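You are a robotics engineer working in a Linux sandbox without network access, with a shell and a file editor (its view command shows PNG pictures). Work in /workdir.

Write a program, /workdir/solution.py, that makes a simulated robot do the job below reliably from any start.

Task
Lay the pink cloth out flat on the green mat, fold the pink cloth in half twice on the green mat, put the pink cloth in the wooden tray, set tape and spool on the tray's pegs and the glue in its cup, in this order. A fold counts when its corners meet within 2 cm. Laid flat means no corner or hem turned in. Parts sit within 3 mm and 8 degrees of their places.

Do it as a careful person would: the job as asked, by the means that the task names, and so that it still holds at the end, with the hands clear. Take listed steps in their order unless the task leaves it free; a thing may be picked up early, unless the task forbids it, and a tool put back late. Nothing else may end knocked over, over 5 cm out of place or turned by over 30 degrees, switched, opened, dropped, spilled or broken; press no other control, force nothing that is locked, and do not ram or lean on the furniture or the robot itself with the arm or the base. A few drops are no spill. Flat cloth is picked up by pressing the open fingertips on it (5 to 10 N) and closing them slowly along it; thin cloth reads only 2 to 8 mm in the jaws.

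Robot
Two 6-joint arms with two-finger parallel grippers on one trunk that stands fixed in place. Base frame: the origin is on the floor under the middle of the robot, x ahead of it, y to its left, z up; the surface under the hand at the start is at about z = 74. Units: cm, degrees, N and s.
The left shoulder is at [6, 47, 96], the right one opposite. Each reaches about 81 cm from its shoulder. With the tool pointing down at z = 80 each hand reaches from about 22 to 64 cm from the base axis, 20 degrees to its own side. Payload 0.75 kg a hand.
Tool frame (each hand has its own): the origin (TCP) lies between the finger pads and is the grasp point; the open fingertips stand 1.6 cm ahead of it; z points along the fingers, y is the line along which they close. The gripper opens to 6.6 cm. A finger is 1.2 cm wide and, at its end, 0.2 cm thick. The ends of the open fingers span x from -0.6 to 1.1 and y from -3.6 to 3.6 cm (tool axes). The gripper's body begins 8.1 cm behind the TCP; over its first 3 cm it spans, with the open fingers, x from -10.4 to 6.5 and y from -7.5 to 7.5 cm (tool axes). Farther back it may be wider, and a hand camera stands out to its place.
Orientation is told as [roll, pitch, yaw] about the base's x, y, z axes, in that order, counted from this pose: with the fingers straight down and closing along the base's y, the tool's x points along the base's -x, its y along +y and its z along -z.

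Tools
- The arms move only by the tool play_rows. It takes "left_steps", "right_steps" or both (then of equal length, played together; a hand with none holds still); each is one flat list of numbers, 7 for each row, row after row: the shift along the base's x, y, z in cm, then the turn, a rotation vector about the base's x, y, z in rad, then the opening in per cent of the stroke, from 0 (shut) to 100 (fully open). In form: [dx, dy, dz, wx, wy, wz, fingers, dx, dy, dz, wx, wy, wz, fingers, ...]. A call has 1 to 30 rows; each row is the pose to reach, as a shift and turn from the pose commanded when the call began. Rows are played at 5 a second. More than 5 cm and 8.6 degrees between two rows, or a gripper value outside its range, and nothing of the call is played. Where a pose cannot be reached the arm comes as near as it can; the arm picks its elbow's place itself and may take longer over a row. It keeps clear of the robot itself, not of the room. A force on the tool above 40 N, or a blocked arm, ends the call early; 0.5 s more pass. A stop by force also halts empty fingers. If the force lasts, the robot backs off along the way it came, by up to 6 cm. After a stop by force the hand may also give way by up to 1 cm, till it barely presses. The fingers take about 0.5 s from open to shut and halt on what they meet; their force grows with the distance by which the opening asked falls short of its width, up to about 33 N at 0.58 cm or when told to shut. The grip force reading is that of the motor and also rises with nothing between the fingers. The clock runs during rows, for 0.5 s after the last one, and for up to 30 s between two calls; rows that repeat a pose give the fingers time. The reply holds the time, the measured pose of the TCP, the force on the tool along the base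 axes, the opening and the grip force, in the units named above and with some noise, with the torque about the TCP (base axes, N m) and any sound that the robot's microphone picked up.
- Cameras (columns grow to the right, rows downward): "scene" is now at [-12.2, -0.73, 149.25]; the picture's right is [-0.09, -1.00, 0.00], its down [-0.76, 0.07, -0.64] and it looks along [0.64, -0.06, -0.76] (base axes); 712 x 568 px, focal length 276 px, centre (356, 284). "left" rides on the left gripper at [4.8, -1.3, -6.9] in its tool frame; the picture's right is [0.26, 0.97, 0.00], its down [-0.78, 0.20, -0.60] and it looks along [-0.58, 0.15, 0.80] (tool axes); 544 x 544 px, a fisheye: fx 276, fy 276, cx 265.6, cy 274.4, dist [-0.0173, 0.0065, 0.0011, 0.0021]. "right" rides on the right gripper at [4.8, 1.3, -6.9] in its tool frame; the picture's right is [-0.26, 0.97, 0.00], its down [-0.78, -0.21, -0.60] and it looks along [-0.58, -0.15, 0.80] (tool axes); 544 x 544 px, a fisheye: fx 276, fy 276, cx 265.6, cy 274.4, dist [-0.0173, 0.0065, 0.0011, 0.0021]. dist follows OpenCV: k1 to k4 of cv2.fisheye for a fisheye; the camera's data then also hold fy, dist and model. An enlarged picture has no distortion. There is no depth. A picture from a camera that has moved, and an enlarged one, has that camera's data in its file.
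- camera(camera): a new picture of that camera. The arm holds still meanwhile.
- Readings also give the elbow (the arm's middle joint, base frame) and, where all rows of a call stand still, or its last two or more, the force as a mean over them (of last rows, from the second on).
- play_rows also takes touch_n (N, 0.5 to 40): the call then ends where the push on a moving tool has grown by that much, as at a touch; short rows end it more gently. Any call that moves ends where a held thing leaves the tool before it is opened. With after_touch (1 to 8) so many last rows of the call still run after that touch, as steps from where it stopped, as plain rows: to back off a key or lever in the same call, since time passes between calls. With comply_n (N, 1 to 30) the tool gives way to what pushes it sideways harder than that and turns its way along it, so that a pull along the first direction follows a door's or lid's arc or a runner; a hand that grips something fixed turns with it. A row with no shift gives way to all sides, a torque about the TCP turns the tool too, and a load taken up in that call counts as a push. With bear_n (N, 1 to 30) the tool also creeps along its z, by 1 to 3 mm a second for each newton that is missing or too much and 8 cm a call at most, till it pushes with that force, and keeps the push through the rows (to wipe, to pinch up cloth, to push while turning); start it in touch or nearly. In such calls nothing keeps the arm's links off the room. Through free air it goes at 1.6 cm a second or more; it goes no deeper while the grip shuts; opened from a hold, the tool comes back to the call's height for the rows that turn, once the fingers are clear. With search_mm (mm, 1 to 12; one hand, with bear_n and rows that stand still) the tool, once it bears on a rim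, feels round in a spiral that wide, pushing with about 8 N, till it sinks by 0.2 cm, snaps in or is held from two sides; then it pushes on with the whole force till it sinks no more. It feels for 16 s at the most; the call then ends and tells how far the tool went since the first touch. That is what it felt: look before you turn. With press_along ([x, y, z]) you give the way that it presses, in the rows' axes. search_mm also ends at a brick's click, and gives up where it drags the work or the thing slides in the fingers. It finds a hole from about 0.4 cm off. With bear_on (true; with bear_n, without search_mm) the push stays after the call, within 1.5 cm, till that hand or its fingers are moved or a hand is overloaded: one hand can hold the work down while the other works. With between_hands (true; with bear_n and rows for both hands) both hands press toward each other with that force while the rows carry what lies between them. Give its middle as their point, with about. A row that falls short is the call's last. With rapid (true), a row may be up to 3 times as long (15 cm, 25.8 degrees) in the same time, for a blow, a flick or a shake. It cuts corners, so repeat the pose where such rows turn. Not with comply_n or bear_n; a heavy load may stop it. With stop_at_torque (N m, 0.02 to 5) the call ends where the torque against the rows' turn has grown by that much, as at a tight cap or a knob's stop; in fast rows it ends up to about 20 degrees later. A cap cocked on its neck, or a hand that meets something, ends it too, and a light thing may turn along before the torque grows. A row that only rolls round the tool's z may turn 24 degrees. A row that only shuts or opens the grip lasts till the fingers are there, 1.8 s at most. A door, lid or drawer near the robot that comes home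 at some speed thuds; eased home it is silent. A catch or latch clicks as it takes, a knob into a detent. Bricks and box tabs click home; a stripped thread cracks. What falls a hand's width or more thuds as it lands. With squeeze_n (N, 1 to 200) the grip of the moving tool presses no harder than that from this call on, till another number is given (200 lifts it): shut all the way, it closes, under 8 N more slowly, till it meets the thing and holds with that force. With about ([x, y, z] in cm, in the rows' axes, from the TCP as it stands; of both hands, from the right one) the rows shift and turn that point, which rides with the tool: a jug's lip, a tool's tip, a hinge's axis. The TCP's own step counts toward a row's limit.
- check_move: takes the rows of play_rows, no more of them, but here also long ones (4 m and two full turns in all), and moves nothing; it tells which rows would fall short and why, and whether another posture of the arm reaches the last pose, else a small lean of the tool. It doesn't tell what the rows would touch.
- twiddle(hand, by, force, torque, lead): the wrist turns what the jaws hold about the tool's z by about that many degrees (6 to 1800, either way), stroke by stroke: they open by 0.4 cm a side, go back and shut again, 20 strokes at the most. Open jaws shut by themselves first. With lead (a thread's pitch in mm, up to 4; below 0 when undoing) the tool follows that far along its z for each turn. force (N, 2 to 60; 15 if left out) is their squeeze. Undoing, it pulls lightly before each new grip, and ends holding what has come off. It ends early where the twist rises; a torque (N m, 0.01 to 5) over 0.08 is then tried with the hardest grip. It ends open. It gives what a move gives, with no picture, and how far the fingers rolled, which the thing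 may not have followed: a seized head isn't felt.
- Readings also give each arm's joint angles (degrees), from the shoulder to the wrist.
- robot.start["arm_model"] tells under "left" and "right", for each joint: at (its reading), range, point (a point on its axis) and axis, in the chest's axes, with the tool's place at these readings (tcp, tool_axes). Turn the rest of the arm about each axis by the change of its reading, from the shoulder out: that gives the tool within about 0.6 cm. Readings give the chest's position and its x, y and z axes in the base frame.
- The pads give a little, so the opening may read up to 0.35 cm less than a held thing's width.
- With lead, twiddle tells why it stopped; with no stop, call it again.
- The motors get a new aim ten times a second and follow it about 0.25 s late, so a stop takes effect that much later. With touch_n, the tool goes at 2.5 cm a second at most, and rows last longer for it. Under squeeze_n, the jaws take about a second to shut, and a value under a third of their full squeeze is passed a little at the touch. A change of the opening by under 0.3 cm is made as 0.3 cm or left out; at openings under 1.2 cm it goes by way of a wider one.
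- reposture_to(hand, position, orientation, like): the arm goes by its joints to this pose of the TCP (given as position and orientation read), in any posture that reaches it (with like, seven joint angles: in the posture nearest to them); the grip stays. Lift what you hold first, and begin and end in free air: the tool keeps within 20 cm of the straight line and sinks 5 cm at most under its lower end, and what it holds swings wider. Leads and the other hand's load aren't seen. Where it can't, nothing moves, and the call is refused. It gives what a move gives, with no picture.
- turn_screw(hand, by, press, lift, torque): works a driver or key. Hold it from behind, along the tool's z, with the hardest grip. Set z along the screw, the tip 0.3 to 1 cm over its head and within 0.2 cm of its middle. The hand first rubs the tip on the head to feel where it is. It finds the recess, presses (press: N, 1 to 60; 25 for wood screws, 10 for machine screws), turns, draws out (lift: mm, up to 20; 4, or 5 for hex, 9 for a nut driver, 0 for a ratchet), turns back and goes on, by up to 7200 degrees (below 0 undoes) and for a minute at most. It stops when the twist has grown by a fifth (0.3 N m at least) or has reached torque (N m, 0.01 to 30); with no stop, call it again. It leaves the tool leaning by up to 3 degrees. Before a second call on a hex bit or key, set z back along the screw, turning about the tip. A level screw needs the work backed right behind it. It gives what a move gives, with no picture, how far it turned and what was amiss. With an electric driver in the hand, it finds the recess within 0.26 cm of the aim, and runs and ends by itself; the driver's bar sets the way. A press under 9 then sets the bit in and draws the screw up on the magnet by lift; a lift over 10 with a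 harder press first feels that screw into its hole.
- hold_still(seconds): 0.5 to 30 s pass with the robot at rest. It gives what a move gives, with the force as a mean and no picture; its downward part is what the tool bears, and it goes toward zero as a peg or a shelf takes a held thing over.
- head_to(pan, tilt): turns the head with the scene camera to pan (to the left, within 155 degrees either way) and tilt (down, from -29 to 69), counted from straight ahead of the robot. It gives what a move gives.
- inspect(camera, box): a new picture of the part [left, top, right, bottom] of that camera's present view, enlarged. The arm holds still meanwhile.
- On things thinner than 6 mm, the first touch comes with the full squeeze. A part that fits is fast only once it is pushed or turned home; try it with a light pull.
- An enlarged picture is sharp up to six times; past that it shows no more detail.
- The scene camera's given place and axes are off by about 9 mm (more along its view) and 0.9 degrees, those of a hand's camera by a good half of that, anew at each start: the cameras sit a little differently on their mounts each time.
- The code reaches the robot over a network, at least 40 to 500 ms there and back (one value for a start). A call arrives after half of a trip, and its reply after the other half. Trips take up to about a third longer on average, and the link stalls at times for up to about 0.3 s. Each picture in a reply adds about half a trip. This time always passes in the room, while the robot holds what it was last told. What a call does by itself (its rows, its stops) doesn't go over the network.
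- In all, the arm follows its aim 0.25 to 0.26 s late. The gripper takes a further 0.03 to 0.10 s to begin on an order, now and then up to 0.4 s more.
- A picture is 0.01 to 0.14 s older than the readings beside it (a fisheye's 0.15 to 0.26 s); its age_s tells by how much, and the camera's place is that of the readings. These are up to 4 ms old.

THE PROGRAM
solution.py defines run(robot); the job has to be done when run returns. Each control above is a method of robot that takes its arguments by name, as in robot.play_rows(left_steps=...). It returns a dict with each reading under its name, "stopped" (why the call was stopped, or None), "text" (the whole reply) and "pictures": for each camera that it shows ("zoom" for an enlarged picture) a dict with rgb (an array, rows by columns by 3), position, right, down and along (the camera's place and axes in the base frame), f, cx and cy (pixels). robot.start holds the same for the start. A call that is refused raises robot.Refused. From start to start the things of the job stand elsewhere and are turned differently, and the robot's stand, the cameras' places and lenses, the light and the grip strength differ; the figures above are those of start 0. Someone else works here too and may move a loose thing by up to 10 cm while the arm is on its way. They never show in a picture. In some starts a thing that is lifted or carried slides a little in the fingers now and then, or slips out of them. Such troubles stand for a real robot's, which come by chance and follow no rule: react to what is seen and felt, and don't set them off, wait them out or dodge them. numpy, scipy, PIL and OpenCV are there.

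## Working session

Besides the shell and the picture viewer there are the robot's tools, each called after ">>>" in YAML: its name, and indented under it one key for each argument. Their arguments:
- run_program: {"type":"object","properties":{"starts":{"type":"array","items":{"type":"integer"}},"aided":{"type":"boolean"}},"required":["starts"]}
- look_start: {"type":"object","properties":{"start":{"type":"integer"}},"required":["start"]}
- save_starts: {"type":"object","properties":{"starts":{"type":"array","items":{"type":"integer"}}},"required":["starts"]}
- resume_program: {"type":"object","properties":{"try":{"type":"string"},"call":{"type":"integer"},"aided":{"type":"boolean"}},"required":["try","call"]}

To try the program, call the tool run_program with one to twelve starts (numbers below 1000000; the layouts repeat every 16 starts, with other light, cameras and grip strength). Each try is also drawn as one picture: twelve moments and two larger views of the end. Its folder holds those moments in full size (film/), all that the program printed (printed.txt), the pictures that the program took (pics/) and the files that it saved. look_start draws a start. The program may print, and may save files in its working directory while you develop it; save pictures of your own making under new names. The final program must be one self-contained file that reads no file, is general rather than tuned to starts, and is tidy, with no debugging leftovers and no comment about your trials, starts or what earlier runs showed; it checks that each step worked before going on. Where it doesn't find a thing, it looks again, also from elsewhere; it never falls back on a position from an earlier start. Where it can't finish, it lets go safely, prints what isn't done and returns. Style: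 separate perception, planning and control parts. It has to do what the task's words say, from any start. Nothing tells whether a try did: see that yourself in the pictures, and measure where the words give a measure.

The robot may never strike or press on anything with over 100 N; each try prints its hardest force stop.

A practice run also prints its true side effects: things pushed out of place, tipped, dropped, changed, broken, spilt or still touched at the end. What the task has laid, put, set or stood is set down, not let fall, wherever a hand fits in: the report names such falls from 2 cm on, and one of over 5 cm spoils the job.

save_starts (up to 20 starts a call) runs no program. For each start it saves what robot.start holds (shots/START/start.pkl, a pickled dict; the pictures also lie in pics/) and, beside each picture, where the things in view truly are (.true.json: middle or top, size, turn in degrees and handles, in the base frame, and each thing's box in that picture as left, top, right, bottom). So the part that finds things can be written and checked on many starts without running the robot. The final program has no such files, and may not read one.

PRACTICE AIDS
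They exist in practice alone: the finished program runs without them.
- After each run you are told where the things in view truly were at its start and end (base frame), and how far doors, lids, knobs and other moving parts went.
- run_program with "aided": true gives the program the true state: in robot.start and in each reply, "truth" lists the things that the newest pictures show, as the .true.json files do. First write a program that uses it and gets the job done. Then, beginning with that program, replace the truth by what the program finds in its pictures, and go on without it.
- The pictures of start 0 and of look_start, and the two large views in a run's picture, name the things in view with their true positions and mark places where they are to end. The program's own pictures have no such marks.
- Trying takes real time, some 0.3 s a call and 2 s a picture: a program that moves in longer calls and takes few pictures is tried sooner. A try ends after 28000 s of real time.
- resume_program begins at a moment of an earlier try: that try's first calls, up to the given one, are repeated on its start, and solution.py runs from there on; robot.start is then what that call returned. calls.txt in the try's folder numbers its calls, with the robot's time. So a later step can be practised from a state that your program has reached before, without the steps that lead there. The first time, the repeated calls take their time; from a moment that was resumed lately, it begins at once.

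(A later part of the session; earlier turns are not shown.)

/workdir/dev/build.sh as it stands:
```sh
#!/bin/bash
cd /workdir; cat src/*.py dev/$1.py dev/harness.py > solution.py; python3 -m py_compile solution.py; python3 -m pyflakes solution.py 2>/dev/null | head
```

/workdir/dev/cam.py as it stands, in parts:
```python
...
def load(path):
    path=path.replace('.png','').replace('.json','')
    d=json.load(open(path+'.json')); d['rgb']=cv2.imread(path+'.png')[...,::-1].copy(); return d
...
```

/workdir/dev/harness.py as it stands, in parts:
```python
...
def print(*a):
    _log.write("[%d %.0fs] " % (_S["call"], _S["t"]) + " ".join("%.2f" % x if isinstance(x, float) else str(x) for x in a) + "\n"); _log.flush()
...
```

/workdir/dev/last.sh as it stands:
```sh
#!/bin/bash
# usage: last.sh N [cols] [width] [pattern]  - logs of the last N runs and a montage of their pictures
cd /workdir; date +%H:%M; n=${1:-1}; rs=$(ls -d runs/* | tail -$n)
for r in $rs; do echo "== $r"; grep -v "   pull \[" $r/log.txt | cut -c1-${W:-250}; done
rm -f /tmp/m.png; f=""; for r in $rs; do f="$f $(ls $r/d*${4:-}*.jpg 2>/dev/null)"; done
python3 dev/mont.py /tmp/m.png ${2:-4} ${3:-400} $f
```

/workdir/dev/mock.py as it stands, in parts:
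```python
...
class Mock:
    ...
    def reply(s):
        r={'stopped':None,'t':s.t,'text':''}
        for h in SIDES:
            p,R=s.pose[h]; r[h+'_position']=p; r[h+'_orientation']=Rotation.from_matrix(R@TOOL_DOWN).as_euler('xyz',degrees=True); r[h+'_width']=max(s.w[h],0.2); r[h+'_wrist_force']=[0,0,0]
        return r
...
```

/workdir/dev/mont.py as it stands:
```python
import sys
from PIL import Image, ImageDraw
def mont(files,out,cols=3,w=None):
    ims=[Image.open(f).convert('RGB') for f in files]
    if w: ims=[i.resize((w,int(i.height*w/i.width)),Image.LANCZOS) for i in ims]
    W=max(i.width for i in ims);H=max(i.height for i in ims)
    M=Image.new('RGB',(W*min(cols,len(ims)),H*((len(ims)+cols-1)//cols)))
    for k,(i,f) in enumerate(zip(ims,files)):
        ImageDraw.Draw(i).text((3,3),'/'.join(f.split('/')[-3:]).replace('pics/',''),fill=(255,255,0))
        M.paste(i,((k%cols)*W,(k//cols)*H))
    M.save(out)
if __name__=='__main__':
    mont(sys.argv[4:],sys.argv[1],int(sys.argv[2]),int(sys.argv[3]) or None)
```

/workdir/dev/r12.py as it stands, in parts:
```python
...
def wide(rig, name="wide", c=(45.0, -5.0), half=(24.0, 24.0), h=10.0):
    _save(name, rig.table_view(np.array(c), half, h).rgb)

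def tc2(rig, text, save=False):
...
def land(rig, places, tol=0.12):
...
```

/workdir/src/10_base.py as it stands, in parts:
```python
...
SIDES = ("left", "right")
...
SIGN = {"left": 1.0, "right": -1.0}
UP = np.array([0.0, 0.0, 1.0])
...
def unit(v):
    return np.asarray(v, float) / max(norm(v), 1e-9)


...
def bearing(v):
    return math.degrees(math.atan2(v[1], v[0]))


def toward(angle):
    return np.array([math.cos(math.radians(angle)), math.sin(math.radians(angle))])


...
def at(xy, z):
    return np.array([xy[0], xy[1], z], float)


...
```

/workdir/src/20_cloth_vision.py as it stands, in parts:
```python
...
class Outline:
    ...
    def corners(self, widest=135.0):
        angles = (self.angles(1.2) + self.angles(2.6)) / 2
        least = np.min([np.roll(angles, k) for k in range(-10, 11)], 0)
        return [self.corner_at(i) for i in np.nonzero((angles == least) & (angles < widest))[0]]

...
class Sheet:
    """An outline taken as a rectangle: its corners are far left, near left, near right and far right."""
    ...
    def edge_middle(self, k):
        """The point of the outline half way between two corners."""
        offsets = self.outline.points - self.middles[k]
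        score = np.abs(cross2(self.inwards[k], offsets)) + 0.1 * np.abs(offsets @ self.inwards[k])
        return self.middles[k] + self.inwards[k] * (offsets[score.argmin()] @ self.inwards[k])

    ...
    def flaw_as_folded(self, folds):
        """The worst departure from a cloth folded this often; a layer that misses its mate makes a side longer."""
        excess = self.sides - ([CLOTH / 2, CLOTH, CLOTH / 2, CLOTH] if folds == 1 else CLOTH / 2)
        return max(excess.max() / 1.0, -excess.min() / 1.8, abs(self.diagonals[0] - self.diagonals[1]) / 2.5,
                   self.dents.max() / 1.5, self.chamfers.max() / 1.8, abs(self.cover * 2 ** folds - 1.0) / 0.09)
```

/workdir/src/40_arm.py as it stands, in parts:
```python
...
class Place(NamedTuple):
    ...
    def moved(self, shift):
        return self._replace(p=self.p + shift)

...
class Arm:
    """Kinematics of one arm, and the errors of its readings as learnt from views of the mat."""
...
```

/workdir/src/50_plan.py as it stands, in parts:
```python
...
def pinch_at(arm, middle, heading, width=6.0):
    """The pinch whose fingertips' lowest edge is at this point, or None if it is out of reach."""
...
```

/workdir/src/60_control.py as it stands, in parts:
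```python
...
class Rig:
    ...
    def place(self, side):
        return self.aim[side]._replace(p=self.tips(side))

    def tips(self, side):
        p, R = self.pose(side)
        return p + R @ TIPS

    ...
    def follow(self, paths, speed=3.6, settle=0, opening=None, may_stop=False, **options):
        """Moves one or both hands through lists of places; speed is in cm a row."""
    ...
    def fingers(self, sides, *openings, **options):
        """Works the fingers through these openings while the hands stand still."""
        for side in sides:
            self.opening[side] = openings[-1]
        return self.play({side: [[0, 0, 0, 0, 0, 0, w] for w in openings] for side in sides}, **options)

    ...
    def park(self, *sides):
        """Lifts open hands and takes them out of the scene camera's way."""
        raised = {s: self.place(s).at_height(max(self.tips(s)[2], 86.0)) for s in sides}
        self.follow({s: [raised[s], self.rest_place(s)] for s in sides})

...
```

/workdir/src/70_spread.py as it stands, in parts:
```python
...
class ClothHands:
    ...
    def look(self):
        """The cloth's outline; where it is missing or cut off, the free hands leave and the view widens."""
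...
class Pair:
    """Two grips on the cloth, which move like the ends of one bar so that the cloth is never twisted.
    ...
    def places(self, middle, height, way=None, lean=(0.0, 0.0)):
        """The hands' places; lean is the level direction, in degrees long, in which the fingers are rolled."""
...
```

>>> resume_program:
  try: "081_start7"
  call: 104
  aided: true

```text
start 7: the program ran to its end; ended at 240 s after 12 calls; force stops 0; side effects: kit cloth is still touched; picture: runs/099_start7/film.png
truly, at the start (base frame, cm): pink cloth middle [47.5, 32.1, 76.5], its own corners [[36.7, 33.5, 74.3], [43.6, 27.7, 74.1], [43.6, 23.8, 74.6], [50.9, 37.3, 74.1]], 20% lying open; green mat top [49.0, -10.0, 74.2], turned -90.0 degrees; wooden tray top [56.0, -47.0, 74.5], turned -90.0 degrees; narrow green tape roll middle [29.9, -39.7, 74.8], turned -175.0 degrees; copper wire spool middle [30.6, -46.9, 76.0], turned 172.0 degrees; small white glue bottle middle [30.0, -54.9, 78.7], turned -167.0 degrees; wooden tray middle [51.5, -47.0, 75.7], turned -90.0 degrees
truly, at the end (base frame, cm): pink cloth middle [45.5, -3.6, 75.2], its own corners [[30.8, 3.8, 81.7], [31.0, 4.0, 81.7], [62.6, 3.9, 74.9], [62.1, 2.6, 75.4]], 45% lying open; green mat top [49.0, -10.0, 74.2], turned -90.0 degrees; wooden tray top [56.0, -47.0, 74.5], turned -90.0 degrees; narrow green tape roll middle [29.9, -39.7, 74.8], turned -175.0 degrees; copper wire spool middle [30.6, -46.9, 76.0], turned 172.0 degrees; small white glue bottle middle [30.0, -54.9, 78.7], turned -167.0 degrees; wooden tray middle [51.5, -47.0, 75.7], turned -90.0 degrees
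```

```bash
cd /workdir; W=200 dev/last.sh 5 5 380
```

```text
01:27
== runs/095_start7
[1 217s] hard(w, 12.0)
[2 217s]   look d001_scene.jpg cover 0.49 [[29.6, 4.6, 74.3], [29.9, 5.0, 74.3], [64.5, 2.9, 74.7], [63.5, 1.8, 75.4]] 0.49
[3 217s]   TC start L [ 1.   1.1 -0.7] R [0.3 0.4 0. ] A-B [34.25 -2.45  0.75] gap 34.9 at [64.15  4.79  0.4 ] [array([32.2, 43.1, 28.3]), array([ 32.5, -43.4,  28.4])] [0.0, 0.0]
[5 223s]    land {'left': array([0.06, 0.07, 0.14])}
[6 227s]    pressed [ 0.31 -0.35  0.14] [-5.2, 8.7, 15.3]
[8 230s]   TC shut L [-0.2  1.5 -0.9] R [1.2 0.5 0. ] A-B [29.1   0.3   0.65] gap 29.8 at [61.75  6.79  0.1 ] [array([33.4,  4.2,  0. ]), array([ 32.3, -43.5,  28.4])] [0.34, 0.0]
[10 233s]   TC lift L [-0.4  2.2 -1.1] R [-0.3  0.6  1.5] A-B [27.75  0.2  -3.9 ] gap 28.4 at [60.85  7.69  0.  ] [array([33.1,  4.9,  5.3]), array([ 32.3, -43.5,  28.4])] [0.34, 0.0]
[11 233s] real time 42
== runs/096_start7
[1 217s] hard(w, 20.0)
[2 217s]   look d001_scene.jpg cover 0.49 [[29.6, 4.6, 74.3], [29.9, 5.0, 74.3], [64.5, 2.9, 74.7], [63.5, 1.8, 75.4]] 0.49
[3 217s]   TC start L [ 1.   1.1 -0.7] R [0.3 0.4 0. ] A-B [34.25 -2.45  0.75] gap 34.9 at [64.15  4.79  0.4 ] [array([32.2, 43.1, 28.3]), array([ 32.5, -43.4,  28.4])] [0.0, 0.0]
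[5 223s]    land {'left': array([0.16, 0.13, 0.2 ])}
[6 227s]    pressed [ 0.52 -0.61  0.13] [-2.0, 4.8, 22.2]
[8 235s]   TC shut L [ 0.1  1.3 -0.9] R [0.1 0.2 0.1] A-B [28.7  -0.05  0.7 ] gap 28.8 at [62.15  6.19  0.2 ] [array([33.7,  3.9,  0. ]), array([ 32.3, -43.5,  28.4])] [0.23, 0.0]
[10 238s]   TC lift L [-0.7  3.2 -1.1] R [ 2.9 -1.2  3. ] A-B [30.3  -0.1  -0.95] gap 32.2 at [60.95  8.09  0.  ] [array([33.1,  4.9,  4.4]), array([ 32.3, -43.5,  28.4])] [0.21, 0.0]
[11 238s] real time 57
== runs/097_start7
[1 217s] hard(w, 29.0, rows=20)
[2 217s]   look d001_scene.jpg cover 0.49 [[29.6, 4.6, 74.3], [29.9, 5.0, 74.3], [64.5, 2.9, 74.7], [63.5, 1.8, 75.4]] 0.49
[3 217s]   TC start L [ 1.   1.1 -0.7] R [0.3 0.4 0. ] A-B [34.25 -2.45  0.75] gap 34.9 at [64.15  4.79  0.4 ] [array([32.2, 43.1, 28.3]), array([ 32.5, -43.4,  28.4])] [0.0, 0.0]
[5 224s]    land {'left': array([0.1 , 0.1 , 0.23])}
[6 227s]    pressed [ 0.68 -1.08  0.13] [-6.2, 11.6, 34.3]
[8 234s]   TC shut L [-0.6  2.4 -1.1] R [0.4 0.3 0. ] A-B [29.6   1.55  0.65] gap 30.1 at [61.75  6.99  0.  ] [array([33.6,  2.8,  0. ]), array([ 32.3, -43.5,  28.4])] [0.31, 0.0]
[10 236s]   TC lift L [-0.8  2.8 -1.1] R [-1.1 -0.9  0.3] A-B [28.75  0.15 -0.7 ] gap 29.7 at [61.25  7.49  0.  ] [array([33. ,  4.9,  2.8]), array([ 32.3, -43.5,  28.4])] [0.31, 0.0]
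[11 236s] real time 43
== runs/098_start7
[1 217s] hard(w, 20.0, a=1.5, b=4.2, swing=90.0)
[2 217s]   look d001_scene.jpg cover 0.49 [[29.6, 4.6, 74.3], [29.9, 5.0, 74.3], [64.5, 2.9, 74.7], [63.5, 1.8, 75.4]] 0.49
[3 217s]   TC start L [ 1.   1.1 -0.7] R [0.3 0.4 0. ] A-B [34.25 -2.45  0.75] gap 34.9 at [64.15  4.79  0.4 ] [array([32.2, 43.1, 28.3]), array([ 32.5, -43.4,  28.4])] [0.0, 0.0]
[5 223s]    land {'left': array([0.41, 0.03, 0.19])}
[6 225s]    land {'left': array([-0.17, -0.1 ,  0.  ])}
[7 229s]    pressed [ 0.23 -0.81  0.17] [-1.7, 5.1, 21.9]
[9 232s]   TC shut L [ 1.   1.1 -0.6] R [0.3 0.3 0.1] A-B [33.75  1.    0.85] gap 34.4 at [64.15  4.79  0.5 ] [array([30.7,  1.4,  0. ]), array([ 32.3, -43.5,  28.4])] [1.14, 0.0]
[11 234s]   TC lift L [ 0.9  1.3 -0.4] R [ 0.4 -3.1  2.8] A-B [33.95 -0.4  -0.5 ] gap 34.6 at [63.45  4.79  0.7 ] [array([29.7,  2.3,  4.6]), array([ 32.3, -43.5,  28.4])] [1.12, 0.0]
[12 234s] real time 37
== runs/099_start7
[1 217s] hard(w, 20.0, a=3.6, b=3.6, swing=45.0)
[2 217s]   look d001_scene.jpg cover 0.49 [[29.6, 4.6, 74.3], [29.9, 5.0, 74.3], [64.5, 2.9, 74.7], [63.5, 1.8, 75.4]] 0.49
[3 217s]   TC start L [ 1.   1.1 -0.7] R [0.3 0.4 0. ] A-B [34.25 -2.45  0.75] gap 34.9 at [64.15  4.79  0.4 ] [array([32.2, 43.1, 28.3]), array([ 32.5, -43.4,  28.4])] [0.0, 0.0]
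[5 223s]    land {'left': array([0.42, 0.08, 0.12])}
[6 225s]    land {'left': array([-0.22, -0.09, -0.05])}
[7 229s]    pressed [ 0.28 -0.93  0.14] [-3.4, 7.1, 22.5]
[9 237s]   TC shut L [ 0.7  1.3 -0.5] R [ 0.1  0.4 -0.2] A-B [31.3   0.55 -2.05] gap 31.8 at [62.85  5.79  0.6 ] [array([33.2,  1.8,  0. ]), array([ 32.3, -43.5,  28.4])] [0.26, 0.0]
[11 239s]   TC lift L [ 0.5  1.3 -0.5] R [ 0.2  0.2 -0.1] A-B [31.45 -0.65 -6.5 ] gap 32.5 at [62.25  5.79  0.6 ] [array([32.1,  2.9,  4.3]), array([ 32.3, -43.5,  28.4])] [0.21, 0.0]
[12 239s] real time 46
```

View /tmp/m.png

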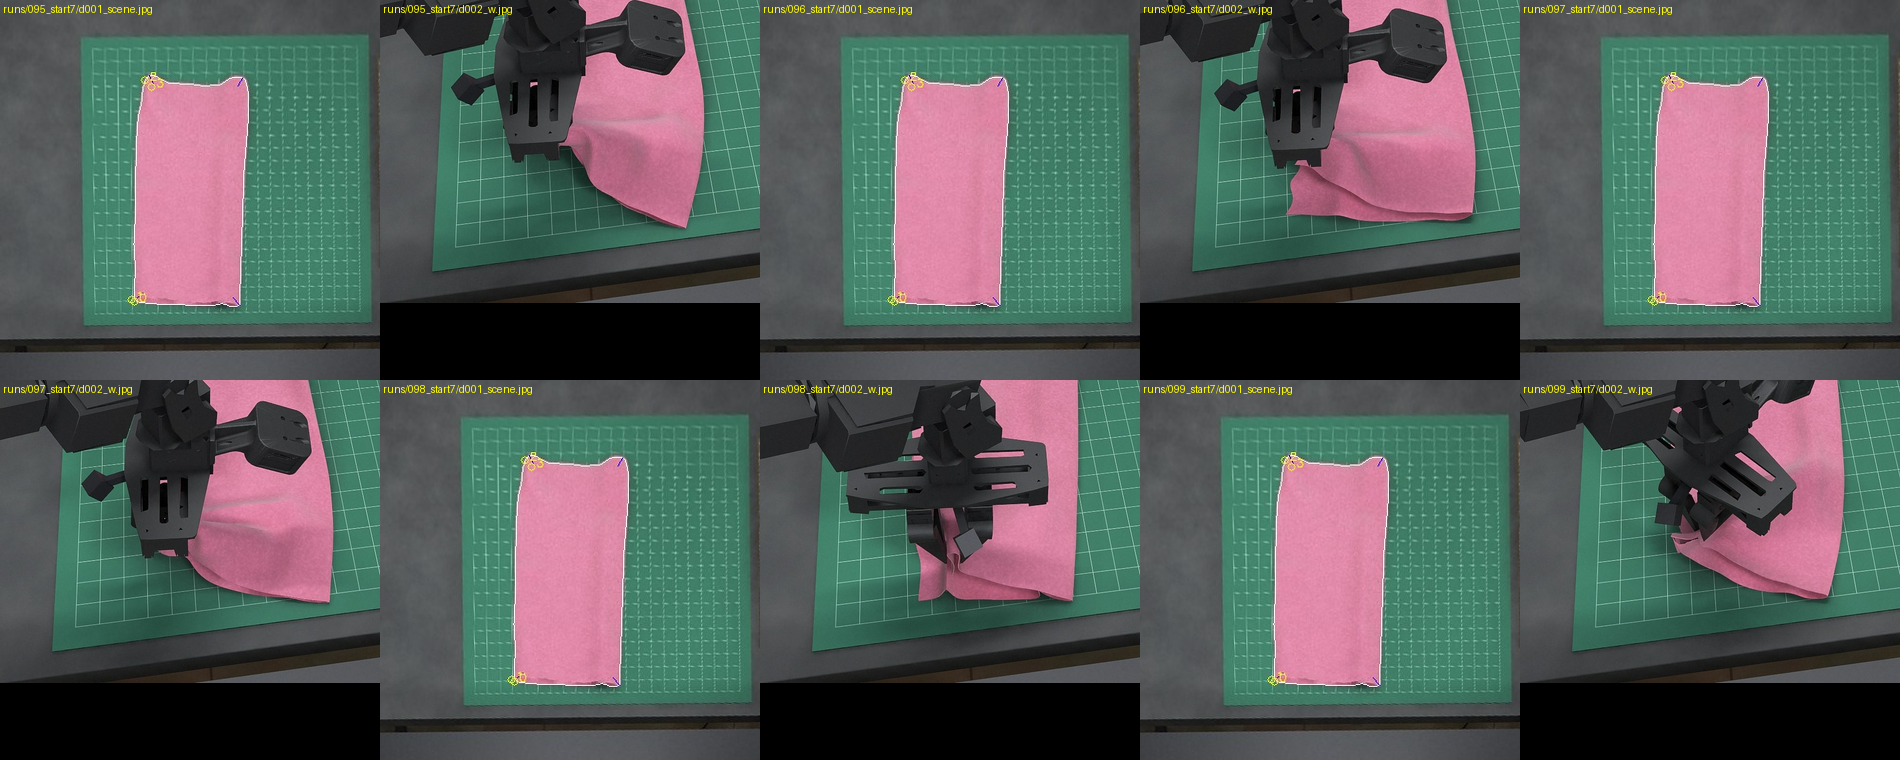

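```bash
cd /workdir; cat >> dev/r12.py <<'EOF'

def g2(w, force=12.0, b=1.5, bc=1.5, width=6.4, rows=8, stretch=0.8, drag=0.5, roll=45.0, low=1.5, y=-14.0, x=43.0, bias=0.0, lay=True, tilt=12.0):
    rig = w.rig; sh = Sheet(w.look(), rig.mat); tc2(rig, "start"); print("sides", sh.sides, "corners", sh.corners.tolist())
    u = unit(sh.middles[0] - sh.middles[2]); mid = (sh.middles[0] + sh.middles[2]) / 2
    pins = {}
    for s, k, inset in (("left", 1, bc), ("right", 3, b)):
        p = sh.edge_middle(k); p = p - ((p - mid) @ u - bias) * u + inset * sh.inwards[k]
        pins[s] = pinch_at(rig.arms[s], p, bearing(-sh.inwards[k]), width); print(s, pins[s].place)
    rig.follow({s: [p.place.moved(at(-6 * sh.inwards[k], 12.0)), p.place.moved(2.5 * UP)] for (s, p), k in zip(pins.items(), (1, 3))}, opening=width)
    land(rig, {s: p.place.moved(0.5 * UP) for s, p in pins.items()})
    P = dict(bear_n=force, press_along=[0, 0, -1])
    rig.fingers(SIDES, *[width] * 14, **P); print("   pressed", [(rig.tips(s) - pins[s].place.p, rig.reply[s + "_wrist_force"]) for s in SIDES])
    if rig.fingers(SIDES, *np.linspace(width, 0, rows)[1:], 0, 0, **P): rig.fingers(SIDES, 0.0, 0.0)
    tc2(rig, "shut")
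    pair = Pair(rig); pair.tilts = {s: pins[s].place.tilt for s in SIDES}; pair.span += stretch; H = 14.5; way = 180.0 + rig.mat.yaw
    back = toward(rig.mat.yaw + 90.0); end = np.array([x, y]) + 1.5 * back; lean = roll * back
    pair.follow(pair.places(pair.middle, 8.0, pair.way), speed=2.0, settle=1); tc2(rig, "8", True)
    pair.follow(pair.places(end + (H + drag) * back, H + 3.8, way), speed=2.0, settle=4); tc2(rig, "hang"); wide(rig, "w", pair.middle, (14.0, 14.0), 18.0)
    if not lay: return
    for a in (0.0, 0.35, 0.7, 1.05, 1.37):
        pair.follow(pair.places(end + (H + drag - (H + 0.5) * math.sin(a)) * back, 1.0 + (H - 0.5) * math.cos(a), way, lean * a / 1.37), speed=2.0, settle=1); tc2(rig, "a %.2f" % a)
    pair.follow(pair.places(end, low, way, lean), speed=2.0, settle=1); tc2(rig, "end")
    rig.fingers(SIDES, 2.5)
    pair.follow(*[{s: rig.place(s).moved(at(-2.5 * back, rise)) for s in SIDES} for rise in (2.5, 8.0)], speed=1.5)
    rig.park(*SIDES); tc2(rig, "free"); wide(rig, "w", (x, y + 9), (14.0, 14.0), 2.0); Sheet(w.look(), rig.mat).flaw_as_folded(2)
EOF
dev/build.sh r12; printf '%s\n' "g2(w, 12.0)" "g2(w, 12.0, b=2.5, bc=2.5)" "g2(w, 16.0, rows=16)" > dev/queue
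```

```text
(no output)
```

>>> resume_program:
  try: "076_start7"
  call: 95
  aided: true

```text
start 7: the program ran to its end; ended at 245 s after 32 calls; force stops 0; side effects: none; picture: runs/100_start7/film.png
truly, at the start (base frame, cm): pink cloth middle [47.5, 32.1, 76.5], its own corners [[36.7, 33.5, 74.3], [43.6, 27.7, 74.1], [43.6, 23.8, 74.6], [50.9, 37.3, 74.1]], 20% lying open; green mat top [49.0, -10.0, 74.2], turned -90.0 degrees; wooden tray top [56.0, -47.0, 74.5], turned -90.0 degrees; narrow green tape roll middle [29.9, -39.7, 74.8], turned -175.0 degrees; copper wire spool middle [30.6, -46.9, 76.0], turned 172.0 degrees; small white glue bottle middle [30.0, -54.9, 78.7], turned -167.0 degrees; wooden tray middle [51.5, -47.0, 75.7], turned -90.0 degrees
truly, at the end (base frame, cm): pink cloth middle [42.1, -10.0, 74.6], its own corners [[50.9, -0.7, 74.3], [51.6, -2.0, 74.3], [50.5, -3.6, 74.3], [47.2, -2.8, 74.3]], 26% lying open; green mat top [49.0, -10.0, 74.2], turned -90.0 degrees; wooden tray top [56.0, -47.0, 74.5], turned -90.0 degrees; narrow green tape roll middle [29.9, -39.7, 74.8], turned -175.0 degrees; copper wire spool middle [30.6, -46.9, 76.0], turned 172.0 degrees; small white glue bottle middle [30.0, -54.9, 78.7], turned -167.0 degrees; wooden tray middle [51.5, -47.0, 75.7], turned -90.0 degrees
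```

>>> resume_program:
  try: "076_start7"
  call: 95
  aided: true

```text
start 7: the program ran to its end; ended at 251 s after 35 calls; force stops 0; side effects: none; picture: runs/101_start7/film.png
truly, at the start (base frame, cm): pink cloth middle [47.5, 32.1, 76.5], its own corners [[36.7, 33.5, 74.3], [43.6, 27.7, 74.1], [43.6, 23.8, 74.6], [50.9, 37.3, 74.1]], 20% lying open; green mat top [49.0, -10.0, 74.2], turned -90.0 degrees; wooden tray top [56.0, -47.0, 74.5], turned -90.0 degrees; narrow green tape roll middle [29.9, -39.7, 74.8], turned -175.0 degrees; copper wire spool middle [30.6, -46.9, 76.0], turned 172.0 degrees; small white glue bottle middle [30.0, -54.9, 78.7], turned -167.0 degrees; wooden tray middle [51.5, -47.0, 75.7], turned -90.0 degrees
truly, at the end (base frame, cm): pink cloth middle [41.7, -8.5, 75.0], its own corners [[44.5, 4.0, 74.3], [51.5, -4.3, 74.3], [51.0, -2.3, 74.4], [44.1, -3.5, 74.2]], 28% lying open; green mat top [49.0, -10.0, 74.2], turned -90.0 degrees; wooden tray top [56.0, -47.0, 74.5], turned -90.0 degrees; narrow green tape roll middle [29.9, -39.7, 74.8], turned -175.0 degrees; copper wire spool middle [30.6, -46.9, 76.0], turned 172.0 degrees; small white glue bottle middle [30.0, -54.9, 78.7], turned -167.0 degrees; wooden tray middle [51.5, -47.0, 75.7], turned -90.0 degrees
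```

>>> resume_program:
  try: "076_start7"
  call: 95
  aided: true

```text
start 7: the program ran to its end; ended at 255 s after 33 calls; force stops 0; side effects: none; picture: runs/102_start7/film.png
truly, at the start (base frame, cm): pink cloth middle [47.5, 32.1, 76.5], its own corners [[36.7, 33.5, 74.3], [43.6, 27.7, 74.1], [43.6, 23.8, 74.6], [50.9, 37.3, 74.1]], 20% lying open; green mat top [49.0, -10.0, 74.2], turned -90.0 degrees; wooden tray top [56.0, -47.0, 74.5], turned -90.0 degrees; narrow green tape roll middle [29.9, -39.7, 74.8], turned -175.0 degrees; copper wire spool middle [30.6, -46.9, 76.0], turned 172.0 degrees; small white glue bottle middle [30.0, -54.9, 78.7], turned -167.0 degrees; wooden tray middle [51.5, -47.0, 75.7], turned -90.0 degrees
truly, at the end (base frame, cm): pink cloth middle [40.5, -9.1, 75.2], its own corners [[42.9, 4.1, 74.3], [50.0, -4.2, 74.3], [49.2, -5.3, 74.9], [44.3, -3.9, 74.3]], 30% lying open; green mat top [49.0, -10.0, 74.2], turned -90.0 degrees; wooden tray top [56.0, -47.0, 74.5], turned -90.0 degrees; narrow green tape roll middle [29.9, -39.7, 74.8], turned -175.0 degrees; copper wire spool middle [30.6, -46.9, 76.0], turned 172.0 degrees; small white glue bottle middle [30.0, -54.9, 78.7], turned -167.0 degrees; wooden tray middle [51.5, -47.0, 75.7], turned -90.0 degrees
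```

```bash
cd /workdir; W=200 dev/last.sh 3 5 380
```

```text
01:35
== runs/100_start7
[1 196s] g2(w, 12.0)
[2 196s]   look d001_scene.jpg cover 0.48 [[49.3, 10.5, 74.3], [49.9, 10.0, 74.3], [49.8, -24.8, 74.9], [48.6, -23.8, 75.4]] 0.50
[3 196s]   TC start L [-0.6  0.5  0. ] R [-1.2  1.   0.5] A-B [ 0.4  34.55 -0.85] gap 35.3 at [48.95 12.39  0.  ] [array([32.9, 42.8, 28.3]), array([ 32.6, -43.1,  28. ])] [2.47, 2.47]
[3 196s] sides [16.23 35.32 17.02 34.93] corners [[48.84235341426447, 12.153049564207421], [32.61052279533967, 11.991514239587099], [33.232380769854934, -23.31875093642473], [50.24279777268165, -22.75
[3 196s] left Place(p=array([34.98, -5.68, 74.41]), heading=-178.99105389610858, tilt=-22.0, roll=0.0)
[3 196s] right Place(p=array([48.54, -5.29, 74.21]), heading=2.2976188463818827, tilt=2.0, roll=0.0)
[5 206s]    land {'left': array([-0.27, -0.16, -0.13]), 'right': array([ 0.18, -0.23,  0.11])}
[6 208s]    land {'left': array([ 0.03, -0.05, -0.02]), 'right': array([ 0.14, -0.08, -0.05])}
[7 211s]    pull ('left', 'right') span 13.8 [[-4.1, 9.9, 14.3], [-7.1, -7.2, 15.0]] [6.42, 6.37]
[7 211s]    pressed [(array([ 0.34, -0.48,  0.15]), [-4.1, 9.9, 14.3]), (array([0.54, 0.24, 0.24]), [-7.1, -7.2, 15.0])]
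[8 219s]    pull ('left', 'right') span 13.8 [[-1.2, 3.9, 13.1], [-6.1, -6.4, 13.5]] [0.86, 0.86]
[9 219s]   TC shut L [-0.5  1.   0. ] R [-1.3  0.9  0.5] A-B [-1.4  29.55 -0.85] gap 30.6 at [48.85 10.69  0.  ] [array([35.7, -6.4,  0.2]), array([49.4, -5. ,  0.1])] [0.86, 0.86]
[11 221s]   TC 8 L [-0.4  1.3  0. ] R [-1.3  0.3  0.7] A-B [ 0.85 25.7  -0.75] gap 26.5 at [50.05  8.29  0.  ] [array([34.6, -5.8,  5.4]), array([48.8, -5.1,  5.7])] [0.23, 0.26]
[13 225s]   TC hang L [-0.4  0.5 -2.1] R [-1.3 -1.1 -0.3] A-B [1.85 1.6  0.7 ] gap 3.8 at [50.65  3.99  2.1 ] [array([35.9,  2.6, 18.5]), array([50.1,  3. , 18. ])] [0.23, 0.26]
[16 226s]   TC a 0.00 L [ 0.1  0.6 -1.7] R [-1.6  0.9  0. ] A-B [1.85 1.25 0.85] gap 3.1 at [51.15  3.29  0.  ] [array([35.7,  2.4, 15.4]), array([50.1,  2.7, 15.4])] [0.23, 0.26]
[18 228s]   TC a 0.35 L [-0.3  2.2 -0.4] R [-2.2  0.  -0.6] A-B [ 2.45  0.5  -0.1 ] gap 3.8 at [51.25  2.69  0.  ] [array([35.8, -2.5, 14.2]), array([50.2, -2.6, 14.1])] [0.23, 0.26]
[20 230s]   TC a 0.70 L [-0.8  1.4  0. ] R [-3.1  0.8 -0.1] A-B [2.45 1.9  0.05] gap 4.5 at [50.95  1.99  0.  ] [array([35.9, -7.4, 11.5]), array([50.3, -7.1, 11.2])] [0.23, 0.26]
[22 232s]   TC a 1.05 L [-0.9  1.2  0. ] R [-3.3  0.7  0. ] A-B [2.3  2.05 0.  ] gap 4.5 at [50.55  1.69  0.  ] [array([ 35.6, -10.4,   7.8]), array([ 50.1, -10.5,   8. ])] [0.23, 0.26]
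[24 233s]   TC a 1.37 L [-0.9  1.2  0. ] R [-3.3  0.7  0. ] A-B [2.3  2.15 0.  ] gap 4.6 at [50.55  1.79  0.  ] [array([ 35.6, -10.8,   6.5]), array([ 50. , -11. ,   7.2])] [0.26, 0.26]
[26 234s]   TC end L [-0.7  1.   0. ] R [-3.3  0.7  0. ] A-B [2.3  2.05 0.  ] gap 4.5 at [50.55  1.39  0.  ] [array([ 35.6, -10.9,   6.6]), array([ 50.1, -11.2,   5.6])] [0.23, 0.26]
[30 244s]   TC free L [-0.7  1.3  0. ] R [-3.3  0.8  0. ] A-B [2.4  1.85 0.  ] gap 4.5 at [50.55  1.19  0.  ] [array([32.8, 43.2, 29.8]), array([ 32.7, -43.1,  28.9])] [2.55, 2.44]
[32 244s]   look d005_scene.jpg cover 0.26 [[50.9, -0.7, 74.3], [51.6, -2.0, 74.3], [50.5, -3.6, 74.3], [47.2, -2.8, 74.3]] 0.26
[32 244s]   folded? 2 flaw 1.59 cover 0.263 sides [17.66 17.24 18.54 19.09] diag [25.65 25.61] dents [0.1  0.22 0.28 0.14] cham [0.84 1.06 1.3  0.24] ext 16.2 TRUE gap 4.5 rel [[17.4, 0.2, 0.0], [18.1
[32 244s] real time 108
== runs/101_start7
[1 196s] g2(w, 12.0, b=2.5, bc=2.5)
[2 196s]   look d001_scene.jpg cover 0.48 [[49.3, 10.5, 74.3], [49.9, 10.0, 74.3], [49.8, -24.8, 74.9], [48.6, -23.8, 75.4]] 0.50
[3 196s]   TC start L [-0.6  0.5  0. ] R [-1.2  1.   0.5] A-B [ 0.4  34.55 -0.85] gap 35.3 at [48.95 12.39  0.  ] [array([32.9, 42.8, 28.3]), array([ 32.6, -43.1,  28. ])] [2.47, 2.47]
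[3 196s] sides [16.23 35.32 17.02 34.93] corners [[48.84235341426447, 12.153049564207421], [32.61052279533967, 11.991514239587099], [33.232380769854934, -23.31875093642473], [50.24279777268165, -22.75
[3 196s] left Place(p=array([35.98, -5.67, 74.42]), heading=-178.99105389610858, tilt=-24.0, roll=0.0)
[3 196s] right Place(p=array([47.35, -5.33, 74.2 ]), heading=2.2976188463818827, tilt=0.0, roll=0.0)
[5 206s]    land {'left': array([-0.2 , -0.28, -0.13]), 'right': array([ 0.28, -0.23,  0.26])}
[6 208s]    land {'left': array([-0.01, -0.01, -0.04]), 'right': array([-0.2 ,  0.22,  0.02])}
[7 210s]    land {'right': array([ 0.05, -0.31, -0.08])}
[8 212s]    land {'right': array([-0.02,  0.37, -0.02])}
[9 215s]    pull ('left', 'right') span 11.5 [[-2.9, 6.4, 13.7], [-6.5, -5.4, 13.8]] [6.42, 6.37]
[9 215s]    pressed [(array([ 0.3 , -0.48,  0.1 ]), [-2.9, 6.4, 13.7]), (array([0.34, 0.61, 0.19]), [-6.5, -5.4, 13.8])]
[10 223s]    pull ('left', 'right') span 11.5 [[-2.4, 6.8, 14.6], [-5.3, -5.0, 14.4]] [0.88, 1.04]
[11 223s]   TC shut L [-0.3  0.7  0. ] R [-1.3  0.9  0.5] A-B [-0.6  29.5  -0.75] gap 30.3 at [49.05 10.29  0.  ] [array([36.7, -6.4,  0.2]), array([48.1, -4.8,  0.1])] [0.88, 1.04]
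[13 225s]   TC 8 L [-0.9  2.3  0. ] R [-1.2  1.   0.5] A-B [ 1.15 27.35 -0.75] gap 29.0 at [49.45  9.79  0.  ] [array([35.5, -5.3,  4.8]), array([47.5, -5.2,  5.6])] [0.31, 1.01]
[15 228s]   TC hang L [-6.1  4.4 -5. ] R [-6.4 -2.6 -2.2] A-B [1.15 3.3  0.7 ] gap 9.0 at [45.25  5.89  0.  ] [array([37.,  2., 19.]), array([49.4,  3.4, 18.3])] [0.31, 1.01]
[18 230s]   TC a 0.00 L [-5.8  4.2 -1.1] R [-7.2 -1.8  1.1] A-B [1.5 3.6 0. ] gap 8.4 at [45.55  5.89  0.  ] [array([36.7,  2.4, 15.4]), array([49.1,  2.2, 14.7])] [0.31, 1.01]
[20 232s]   TC a 0.35 L [-5.8  8.  -0.9] R [-6.6 -2.3 -0.5] A-B [ 1.5   2.25 -0.3 ] gap 9.9 at [45.65  5.99  0.  ] [array([37. , -2.7, 14. ]), array([49. , -2.4, 14.9])] [0.31, 1.01]
[22 234s]   TC a 0.70 L [-5.6  8.2  0. ] R [-6.6 -1.1 -0.1] A-B [1.2  2.95 0.05] gap 9.9 at [45.45  5.99  0.  ] [array([36.7, -7. , 11. ]), array([48.7, -7.1, 11.1])] [0.31, 1.01]
[24 236s]   TC a 1.05 L [-6.2  8.2  0. ] R [-6.8 -1.  -0.2] A-B [ 0.7  2.9 -0. ] gap 10.3 at [44.75  5.89  0.  ] [array([ 37.1, -10.7,   8.2]), array([ 49. , -10.5,   8.2])] [0.31, 1.01]
[26 238s]   TC a 1.37 L [-6.9  8.3  0. ] R [-6.9 -1.  -0.3] A-B [ 0.5   2.85 -0.05] gap 10.8 at [44.25  5.89  0.  ] [array([ 36.9, -12.1,   3.9]), array([ 48.7, -11.9,   4.2])] [0.31, 0.99]
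[28 240s]   TC end L [-6.9  8.3  0. ] R [-6.9 -1.1 -0.3] A-B [ 0.5   2.8  -0.05] gap 10.8 at [44.25  5.89  0.  ] [array([ 37. , -12.2,   2.5]), array([ 48.9, -12.1,   1.3])] [0.31, 0.99]
[33 250s]   TC free L [-7.   8.3  0. ] R [-6.9 -1.2 -0.2] A-B [ 0.45  2.75 -0.  ] gap 10.9 at [44.15  5.89  0.  ] [array([32.1, 42.8, 27.9]), array([ 32.7, -43.2,  28.3])] [2.5, 2.5]
[35 250s]   look d005_scene.jpg cover 0.27 [[44.5, 4.0, 74.3], [51.5, -4.3, 74.3], [51.0, -2.3, 74.4], [44.1, -3.5, 74.2]] 0.28
[35 250s]   folded? 2 flaw 4.14 cover 0.270 sides [21.64 16.32 16.64 16.46] diag [24.08 26.03] dents [1.16 0.2  0.24 0.23] cham [ 2.18  1.62 -0.18 -0.57] ext 18.2 TRUE gap 10.9 rel [[14.1, 6.0, 0.0], 
[35 250s] real time 120
== runs/102_start7
[1 196s] g2(w, 16.0, rows=16)
[2 196s]   look d001_scene.jpg cover 0.48 [[49.3, 10.5, 74.3], [49.9, 10.0, 74.3], [49.8, -24.8, 74.9], [48.6, -23.8, 75.4]] 0.50
[3 196s]   TC start L [-0.6  0.5  0. ] R [-1.2  1.   0.5] A-B [ 0.4  34.55 -0.85] gap 35.3 at [48.95 12.39  0.  ] [array([32.9, 42.8, 28.3]), array([ 32.6, -43.1,  28. ])] [2.47, 2.47]
[3 196s] sides [16.23 35.32 17.02 34.93] corners [[48.84235341426447, 12.153049564207421], [32.61052279533967, 11.991514239587099], [33.232380769854934, -23.31875093642473], [50.24279777268165, -22.75
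[3 196s] left Place(p=array([34.98, -5.68, 74.41]), heading=-178.99105389610858, tilt=-22.0, roll=0.0)
[3 196s] right Place(p=array([48.54, -5.29, 74.21]), heading=2.2976188463818827, tilt=2.0, roll=0.0)
[5 206s]    land {'left': array([-0.27, -0.16, -0.13]), 'right': array([ 0.18, -0.23,  0.11])}
[6 208s]    land {'left': array([-0.03, -0.08, -0.04]), 'right': array([ 0.14, -0.03, -0.04])}
[7 211s]    pull ('left', 'right') span 13.8 [[-3.9, 8.2, 18.2], [-8.3, -8.3, 18.6]] [6.42, 6.4]
[7 211s]    pressed [(array([ 0.44, -0.75,  0.17]), [-3.9, 8.2, 18.2]), (array([0.62, 0.34, 0.25]), [-8.3, -8.3, 18.6])]
[8 227s]    STOP stopped in row 13 (left hand): the held thing left the tool; the commanded pose is now the measured one
[8 227s]    pull ('left', 'right') span 13.7 [[5.6, -11.4, -0.7], [-6.6, -6.4, 1.1]] [0.91, 1.25]
[10 228s]   TC shut L [-0.8  1.5  0. ] R [-1.2  1.3  0.5] A-B [-1.5  29.5  -0.65] gap 31.0 at [48.15 11.09  0.  ] [array([36.1, -6.6,  0.3]), array([49.7, -4.9,  0.2])] [0.26, 0.86]
[12 230s]   TC 8 L [-1.4  2.1  0. ] R [-1.   1.4  0.6] A-B [ 0.   25.15 -0.6 ] gap 26.9 at [48.35  9.29  0.  ] [array([36. , -6.6,  7.6]), array([49.8, -4.4,  7.7])] [0.26, 0.86]
[14 234s]   TC hang L [-5.3  4.  -3.7] R [-3.6 -1.8 -1.1] A-B [ 0.25  4.2  -0.4 ] gap 7.6 at [43.55  5.59  0.  ] [array([35.8,  2.1, 18.7]), array([50.1,  3. , 17.8])] [0.26, 0.86]
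[17 236s]   TC a 0.00 L [-6.1  4.5 -1.3] R [-4.6 -0.7 -0.2] A-B [0.25 4.7  0.55] gap 8.3 at [43.55  5.79  0.  ] [array([35.8,  2.8, 15.4]), array([50.1,  2.7, 15.5])] [0.26, 0.86]
[19 237s]   TC a 0.35 L [-5.5  7.9  0. ] R [-5.1  1.  -1. ] A-B [-0.3   3.85 -0.5 ] gap 10.1 at [43.45  5.79  0.  ] [array([36.1, -2.6, 14. ]), array([50.1, -2.5, 14.3])] [0.26, 0.86]
[21 239s]   TC a 0.70 L [-5.4  7.6  0. ] R [-4.6  1.8 -1.1] A-B [-0.1   4.8  -0.55] gap 10.8 at [43.25  5.69  0.  ] [array([35.9, -7. , 11.4]), array([49.8, -6.9, 11. ])] [0.26, 0.86]
[23 241s]   TC a 1.05 L [-6.6  8.2  0. ] R [-4.6  1.3 -1.1] A-B [-0.1   4.55 -0.55] gap 11.0 at [42.75  5.99  0.  ] [array([ 36.2, -10.5,   7.9]), array([ 50. , -10.5,   8.1])] [0.26, 0.86]
[25 242s]   TC a 1.37 L [-6.9  8.3  0. ] R [-4.6  1.3 -1. ] A-B [-0.25  4.5  -0.5 ] gap 11.1 at [42.55  5.99  0.  ] [array([ 36.3, -10.8,   7.4]), array([ 50.1, -11. ,   7.2])] [0.26, 0.83]
[27 244s]   TC end L [-6.9  8.3  0. ] R [-4.9  1.5 -0.7] A-B [-0.4   4.6  -0.35] gap 11.4 at [42.55  5.99  0.  ] [array([ 36.3, -10.9,   7.4]), array([ 50.1, -11.1,   5.7])] [0.26, 0.83]
[31 254s]   TC free L [-7.1  8.3  0. ] R [-4.9  1.4 -0.6] A-B [-0.3   4.55 -0.3 ] gap 11.3 at [42.55  5.99  0.  ] [array([32.8, 42.8, 30. ]), array([ 32.9, -43.1,  28.7])] [2.47, 2.55]
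[33 254s]   look d005_scene.jpg cover 0.29 [[42.9, 4.1, 74.3], [50.0, -4.2, 74.3], [49.2, -5.3, 74.9], [44.3, -3.9, 74.3]] 0.30
[33 254s]   folded? 2 flaw 4.11 cover 0.287 sides [19.59 21.61 17.32 16.75] diag [23.3  29.39] dents [1.42 0.94 0.44 0.58] cham [0.38 2.88 0.76 0.61] ext 17.6 TRUE gap 11.3 rel [[10.8, 0.6, 0.0], [17.
[33 254s] real time 117
```

View /tmp/m.png

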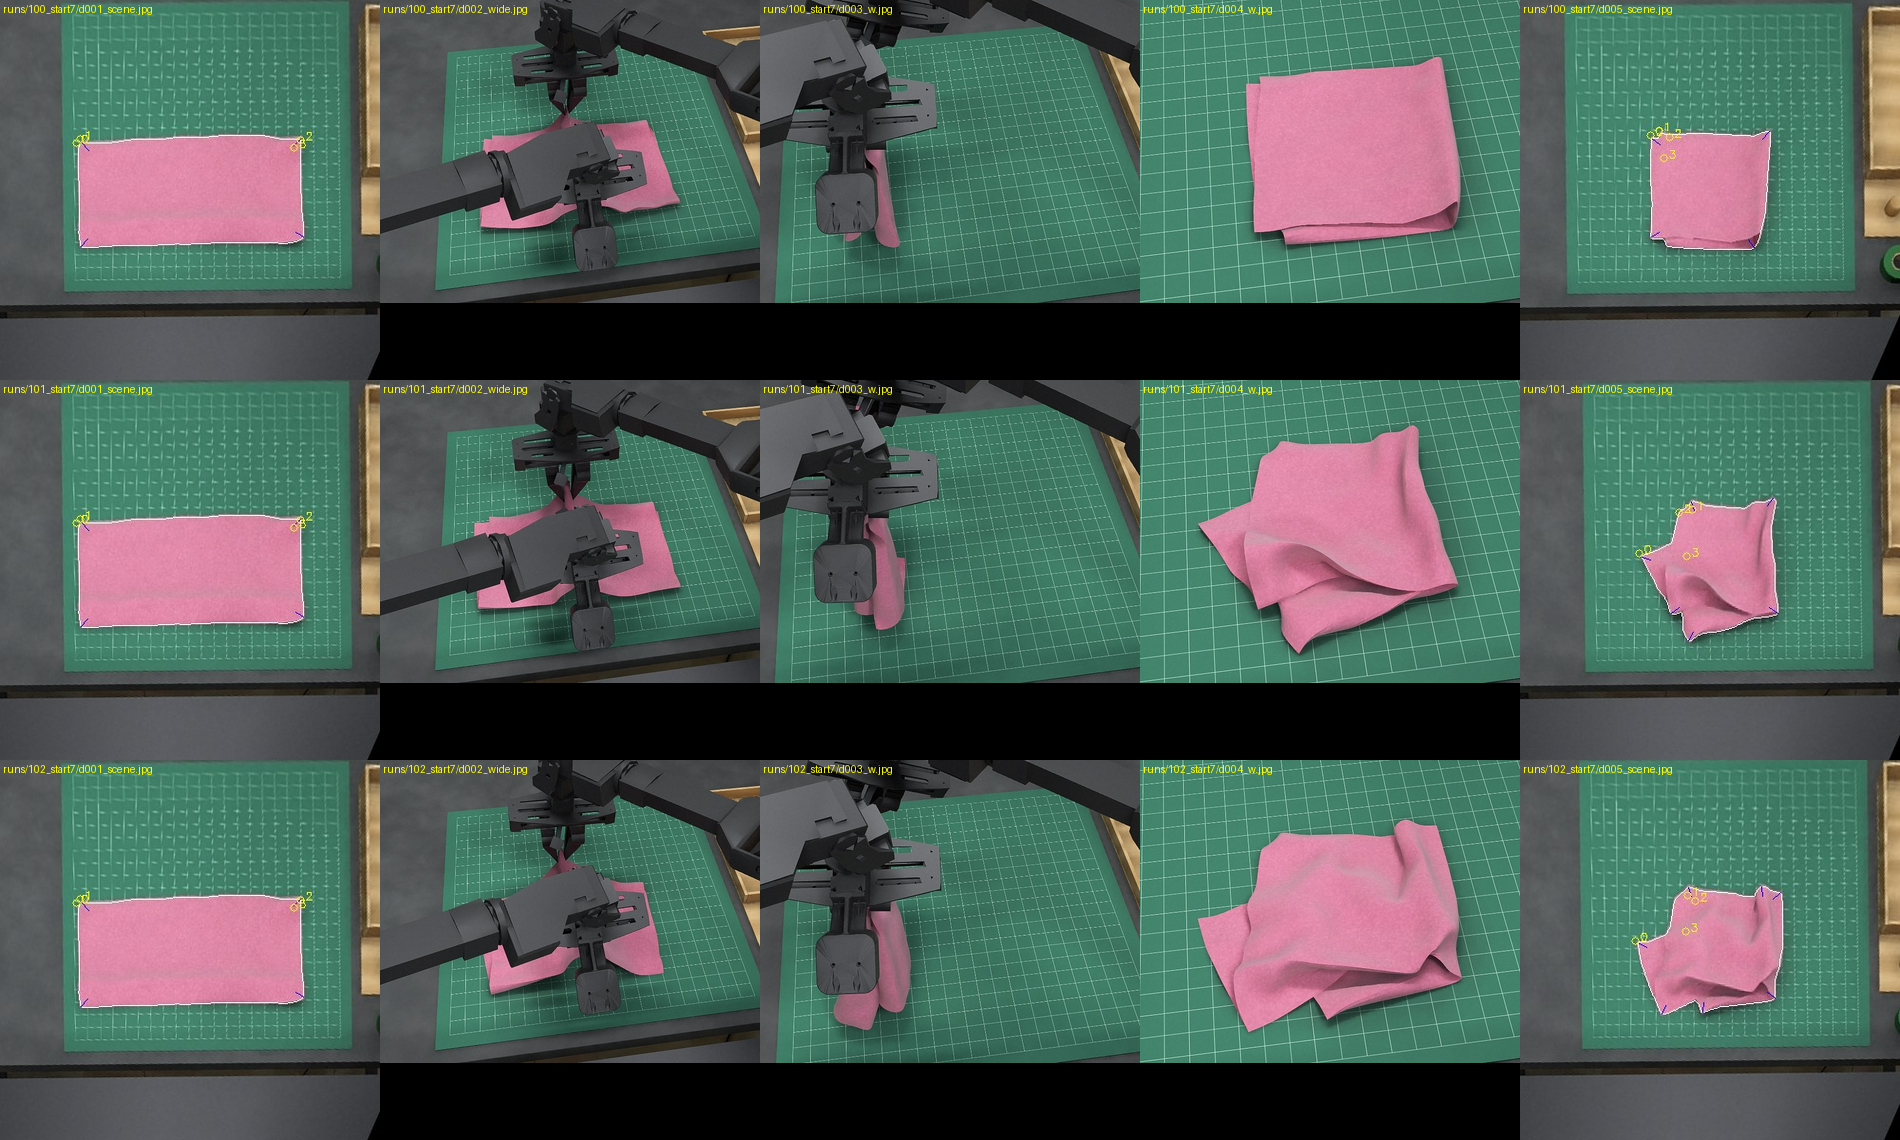

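```bash
cd /workdir; python3 - <<'EOF'
import pickle,glob
d=pickle.load(open(sorted(glob.glob('shots/*/start.pkl'))[0],'rb'))
print(d['arm_model']['left']['range'])
EOF
cat >> dev/r12.py <<'EOF'

def g3(w, force=12.0, b=1.5, bc=1.5, width=6.4, mid=1.6, ease=1.0, rows=7, stretch=0.8, drag=0.5, roll=45.0, low=1.5, y=-3.0, x=34.0, bias=0.0, lay=True, extra=0.0):
    rig = w.rig; sh = Sheet(w.look(), rig.mat); tc2(rig, "start"); print("sides", sh.sides)
    u = unit(sh.middles[3] - sh.middles[1]); M = sh.middles[1] + 17.5 * u
    pins = {}
    for s, k, inset in (("left", 0, b), ("right", 2, bc)):
        p = sh.edge_middle(k); p = p - ((p - M) @ u - bias) * u + inset * sh.inwards[k]
        pins[s] = pinch_at(rig.arms[s], p, bearing(u) + SIGN[s] * 90.0, width); print(s, pins[s].place)
    rig.follow({s: [p.place.moved([0, SIGN[s] * 6.0, 12.0]), p.place.moved(2.5 * UP)] for s, p in pins.items()}, opening=width)
    land(rig, {s: p.place.moved(0.5 * UP) for s, p in pins.items()}, 0.2)
    P = dict(bear_n=force, press_along=[0, 0, -1])
    rig.fingers(SIDES, *[width] * 14, **P); print("   pressed", [(rig.tips(s) - pins[s].place.p) for s in SIDES])
    rig.fingers(SIDES, *np.linspace(width, mid, rows)[1:], mid, **P); tc2(rig, "mid")
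    rig.fingers(SIDES, *[mid] * 8, bear_n=ease, press_along=[0, 0, -1])
    if rig.fingers(SIDES, 0.0): rig.fingers(SIDES, 0.0)
    tc2(rig, "shut")
    Arm.MOST_SPIN = 170.0
    pair = Pair(rig); pair.tilts = {s: pins[s].place.tilt for s in SIDES}; pair.span += stretch; H = 14.5
    back = toward(rig.mat.yaw); end = np.array([x, y]) + 1.5 * back; lean = roll * back
    pair.follow(pair.places(pair.middle, 8.0, pair.way), speed=2.0, settle=1); tc2(rig, "8", True)
    pair.follow(pair.places(end + (H + drag + extra) * back, H + 3.8), speed=2.0, settle=4); tc2(rig, "hang"); wide(rig, "w", pair.middle, (14.0, 14.0), 18.0)
    if not lay: return
    for a in (0.0, 0.35, 0.7, 1.05, 1.37):
        pair.follow(pair.places(end + (H + drag + extra - (H + 0.5) * math.sin(a)) * back, 1.0 + (H - 0.5) * math.cos(a), None, lean * a / 1.37), speed=2.0, settle=1); tc2(rig, "a %.2f" % a)
    pair.follow(pair.places(end, low, None, lean), speed=2.0, settle=1); tc2(rig, "end")
    rig.fingers(SIDES, 2.5)
    pair.follow(*[{s: rig.place(s).moved(at(-2.5 * back, rise)) for s in SIDES} for rise in (2.5, 8.0)], speed=1.5)
    rig.park(*SIDES); tc2(rig, "free"); wide(rig, "w", (x + 9, y), (14.0, 14.0), 2.0); Sheet(w.look(), rig.mat).flaw_as_folded(2)
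EOF
dev/build.sh r12; printf '%s\n' "g3(w, 12.0)" "g3(w, 8.0, extra=3.0)" "g3(w, 12.0, mid=2.2, bias=0.4)" > dev/queue
```

```text
[[-175.0, 175.0], [-104.0, 70.0], [0.0, 0.0], [2.0, 178.0], [-175.0, 175.0], [-105.0, 126.0], [-175.0, 175.0]]
```

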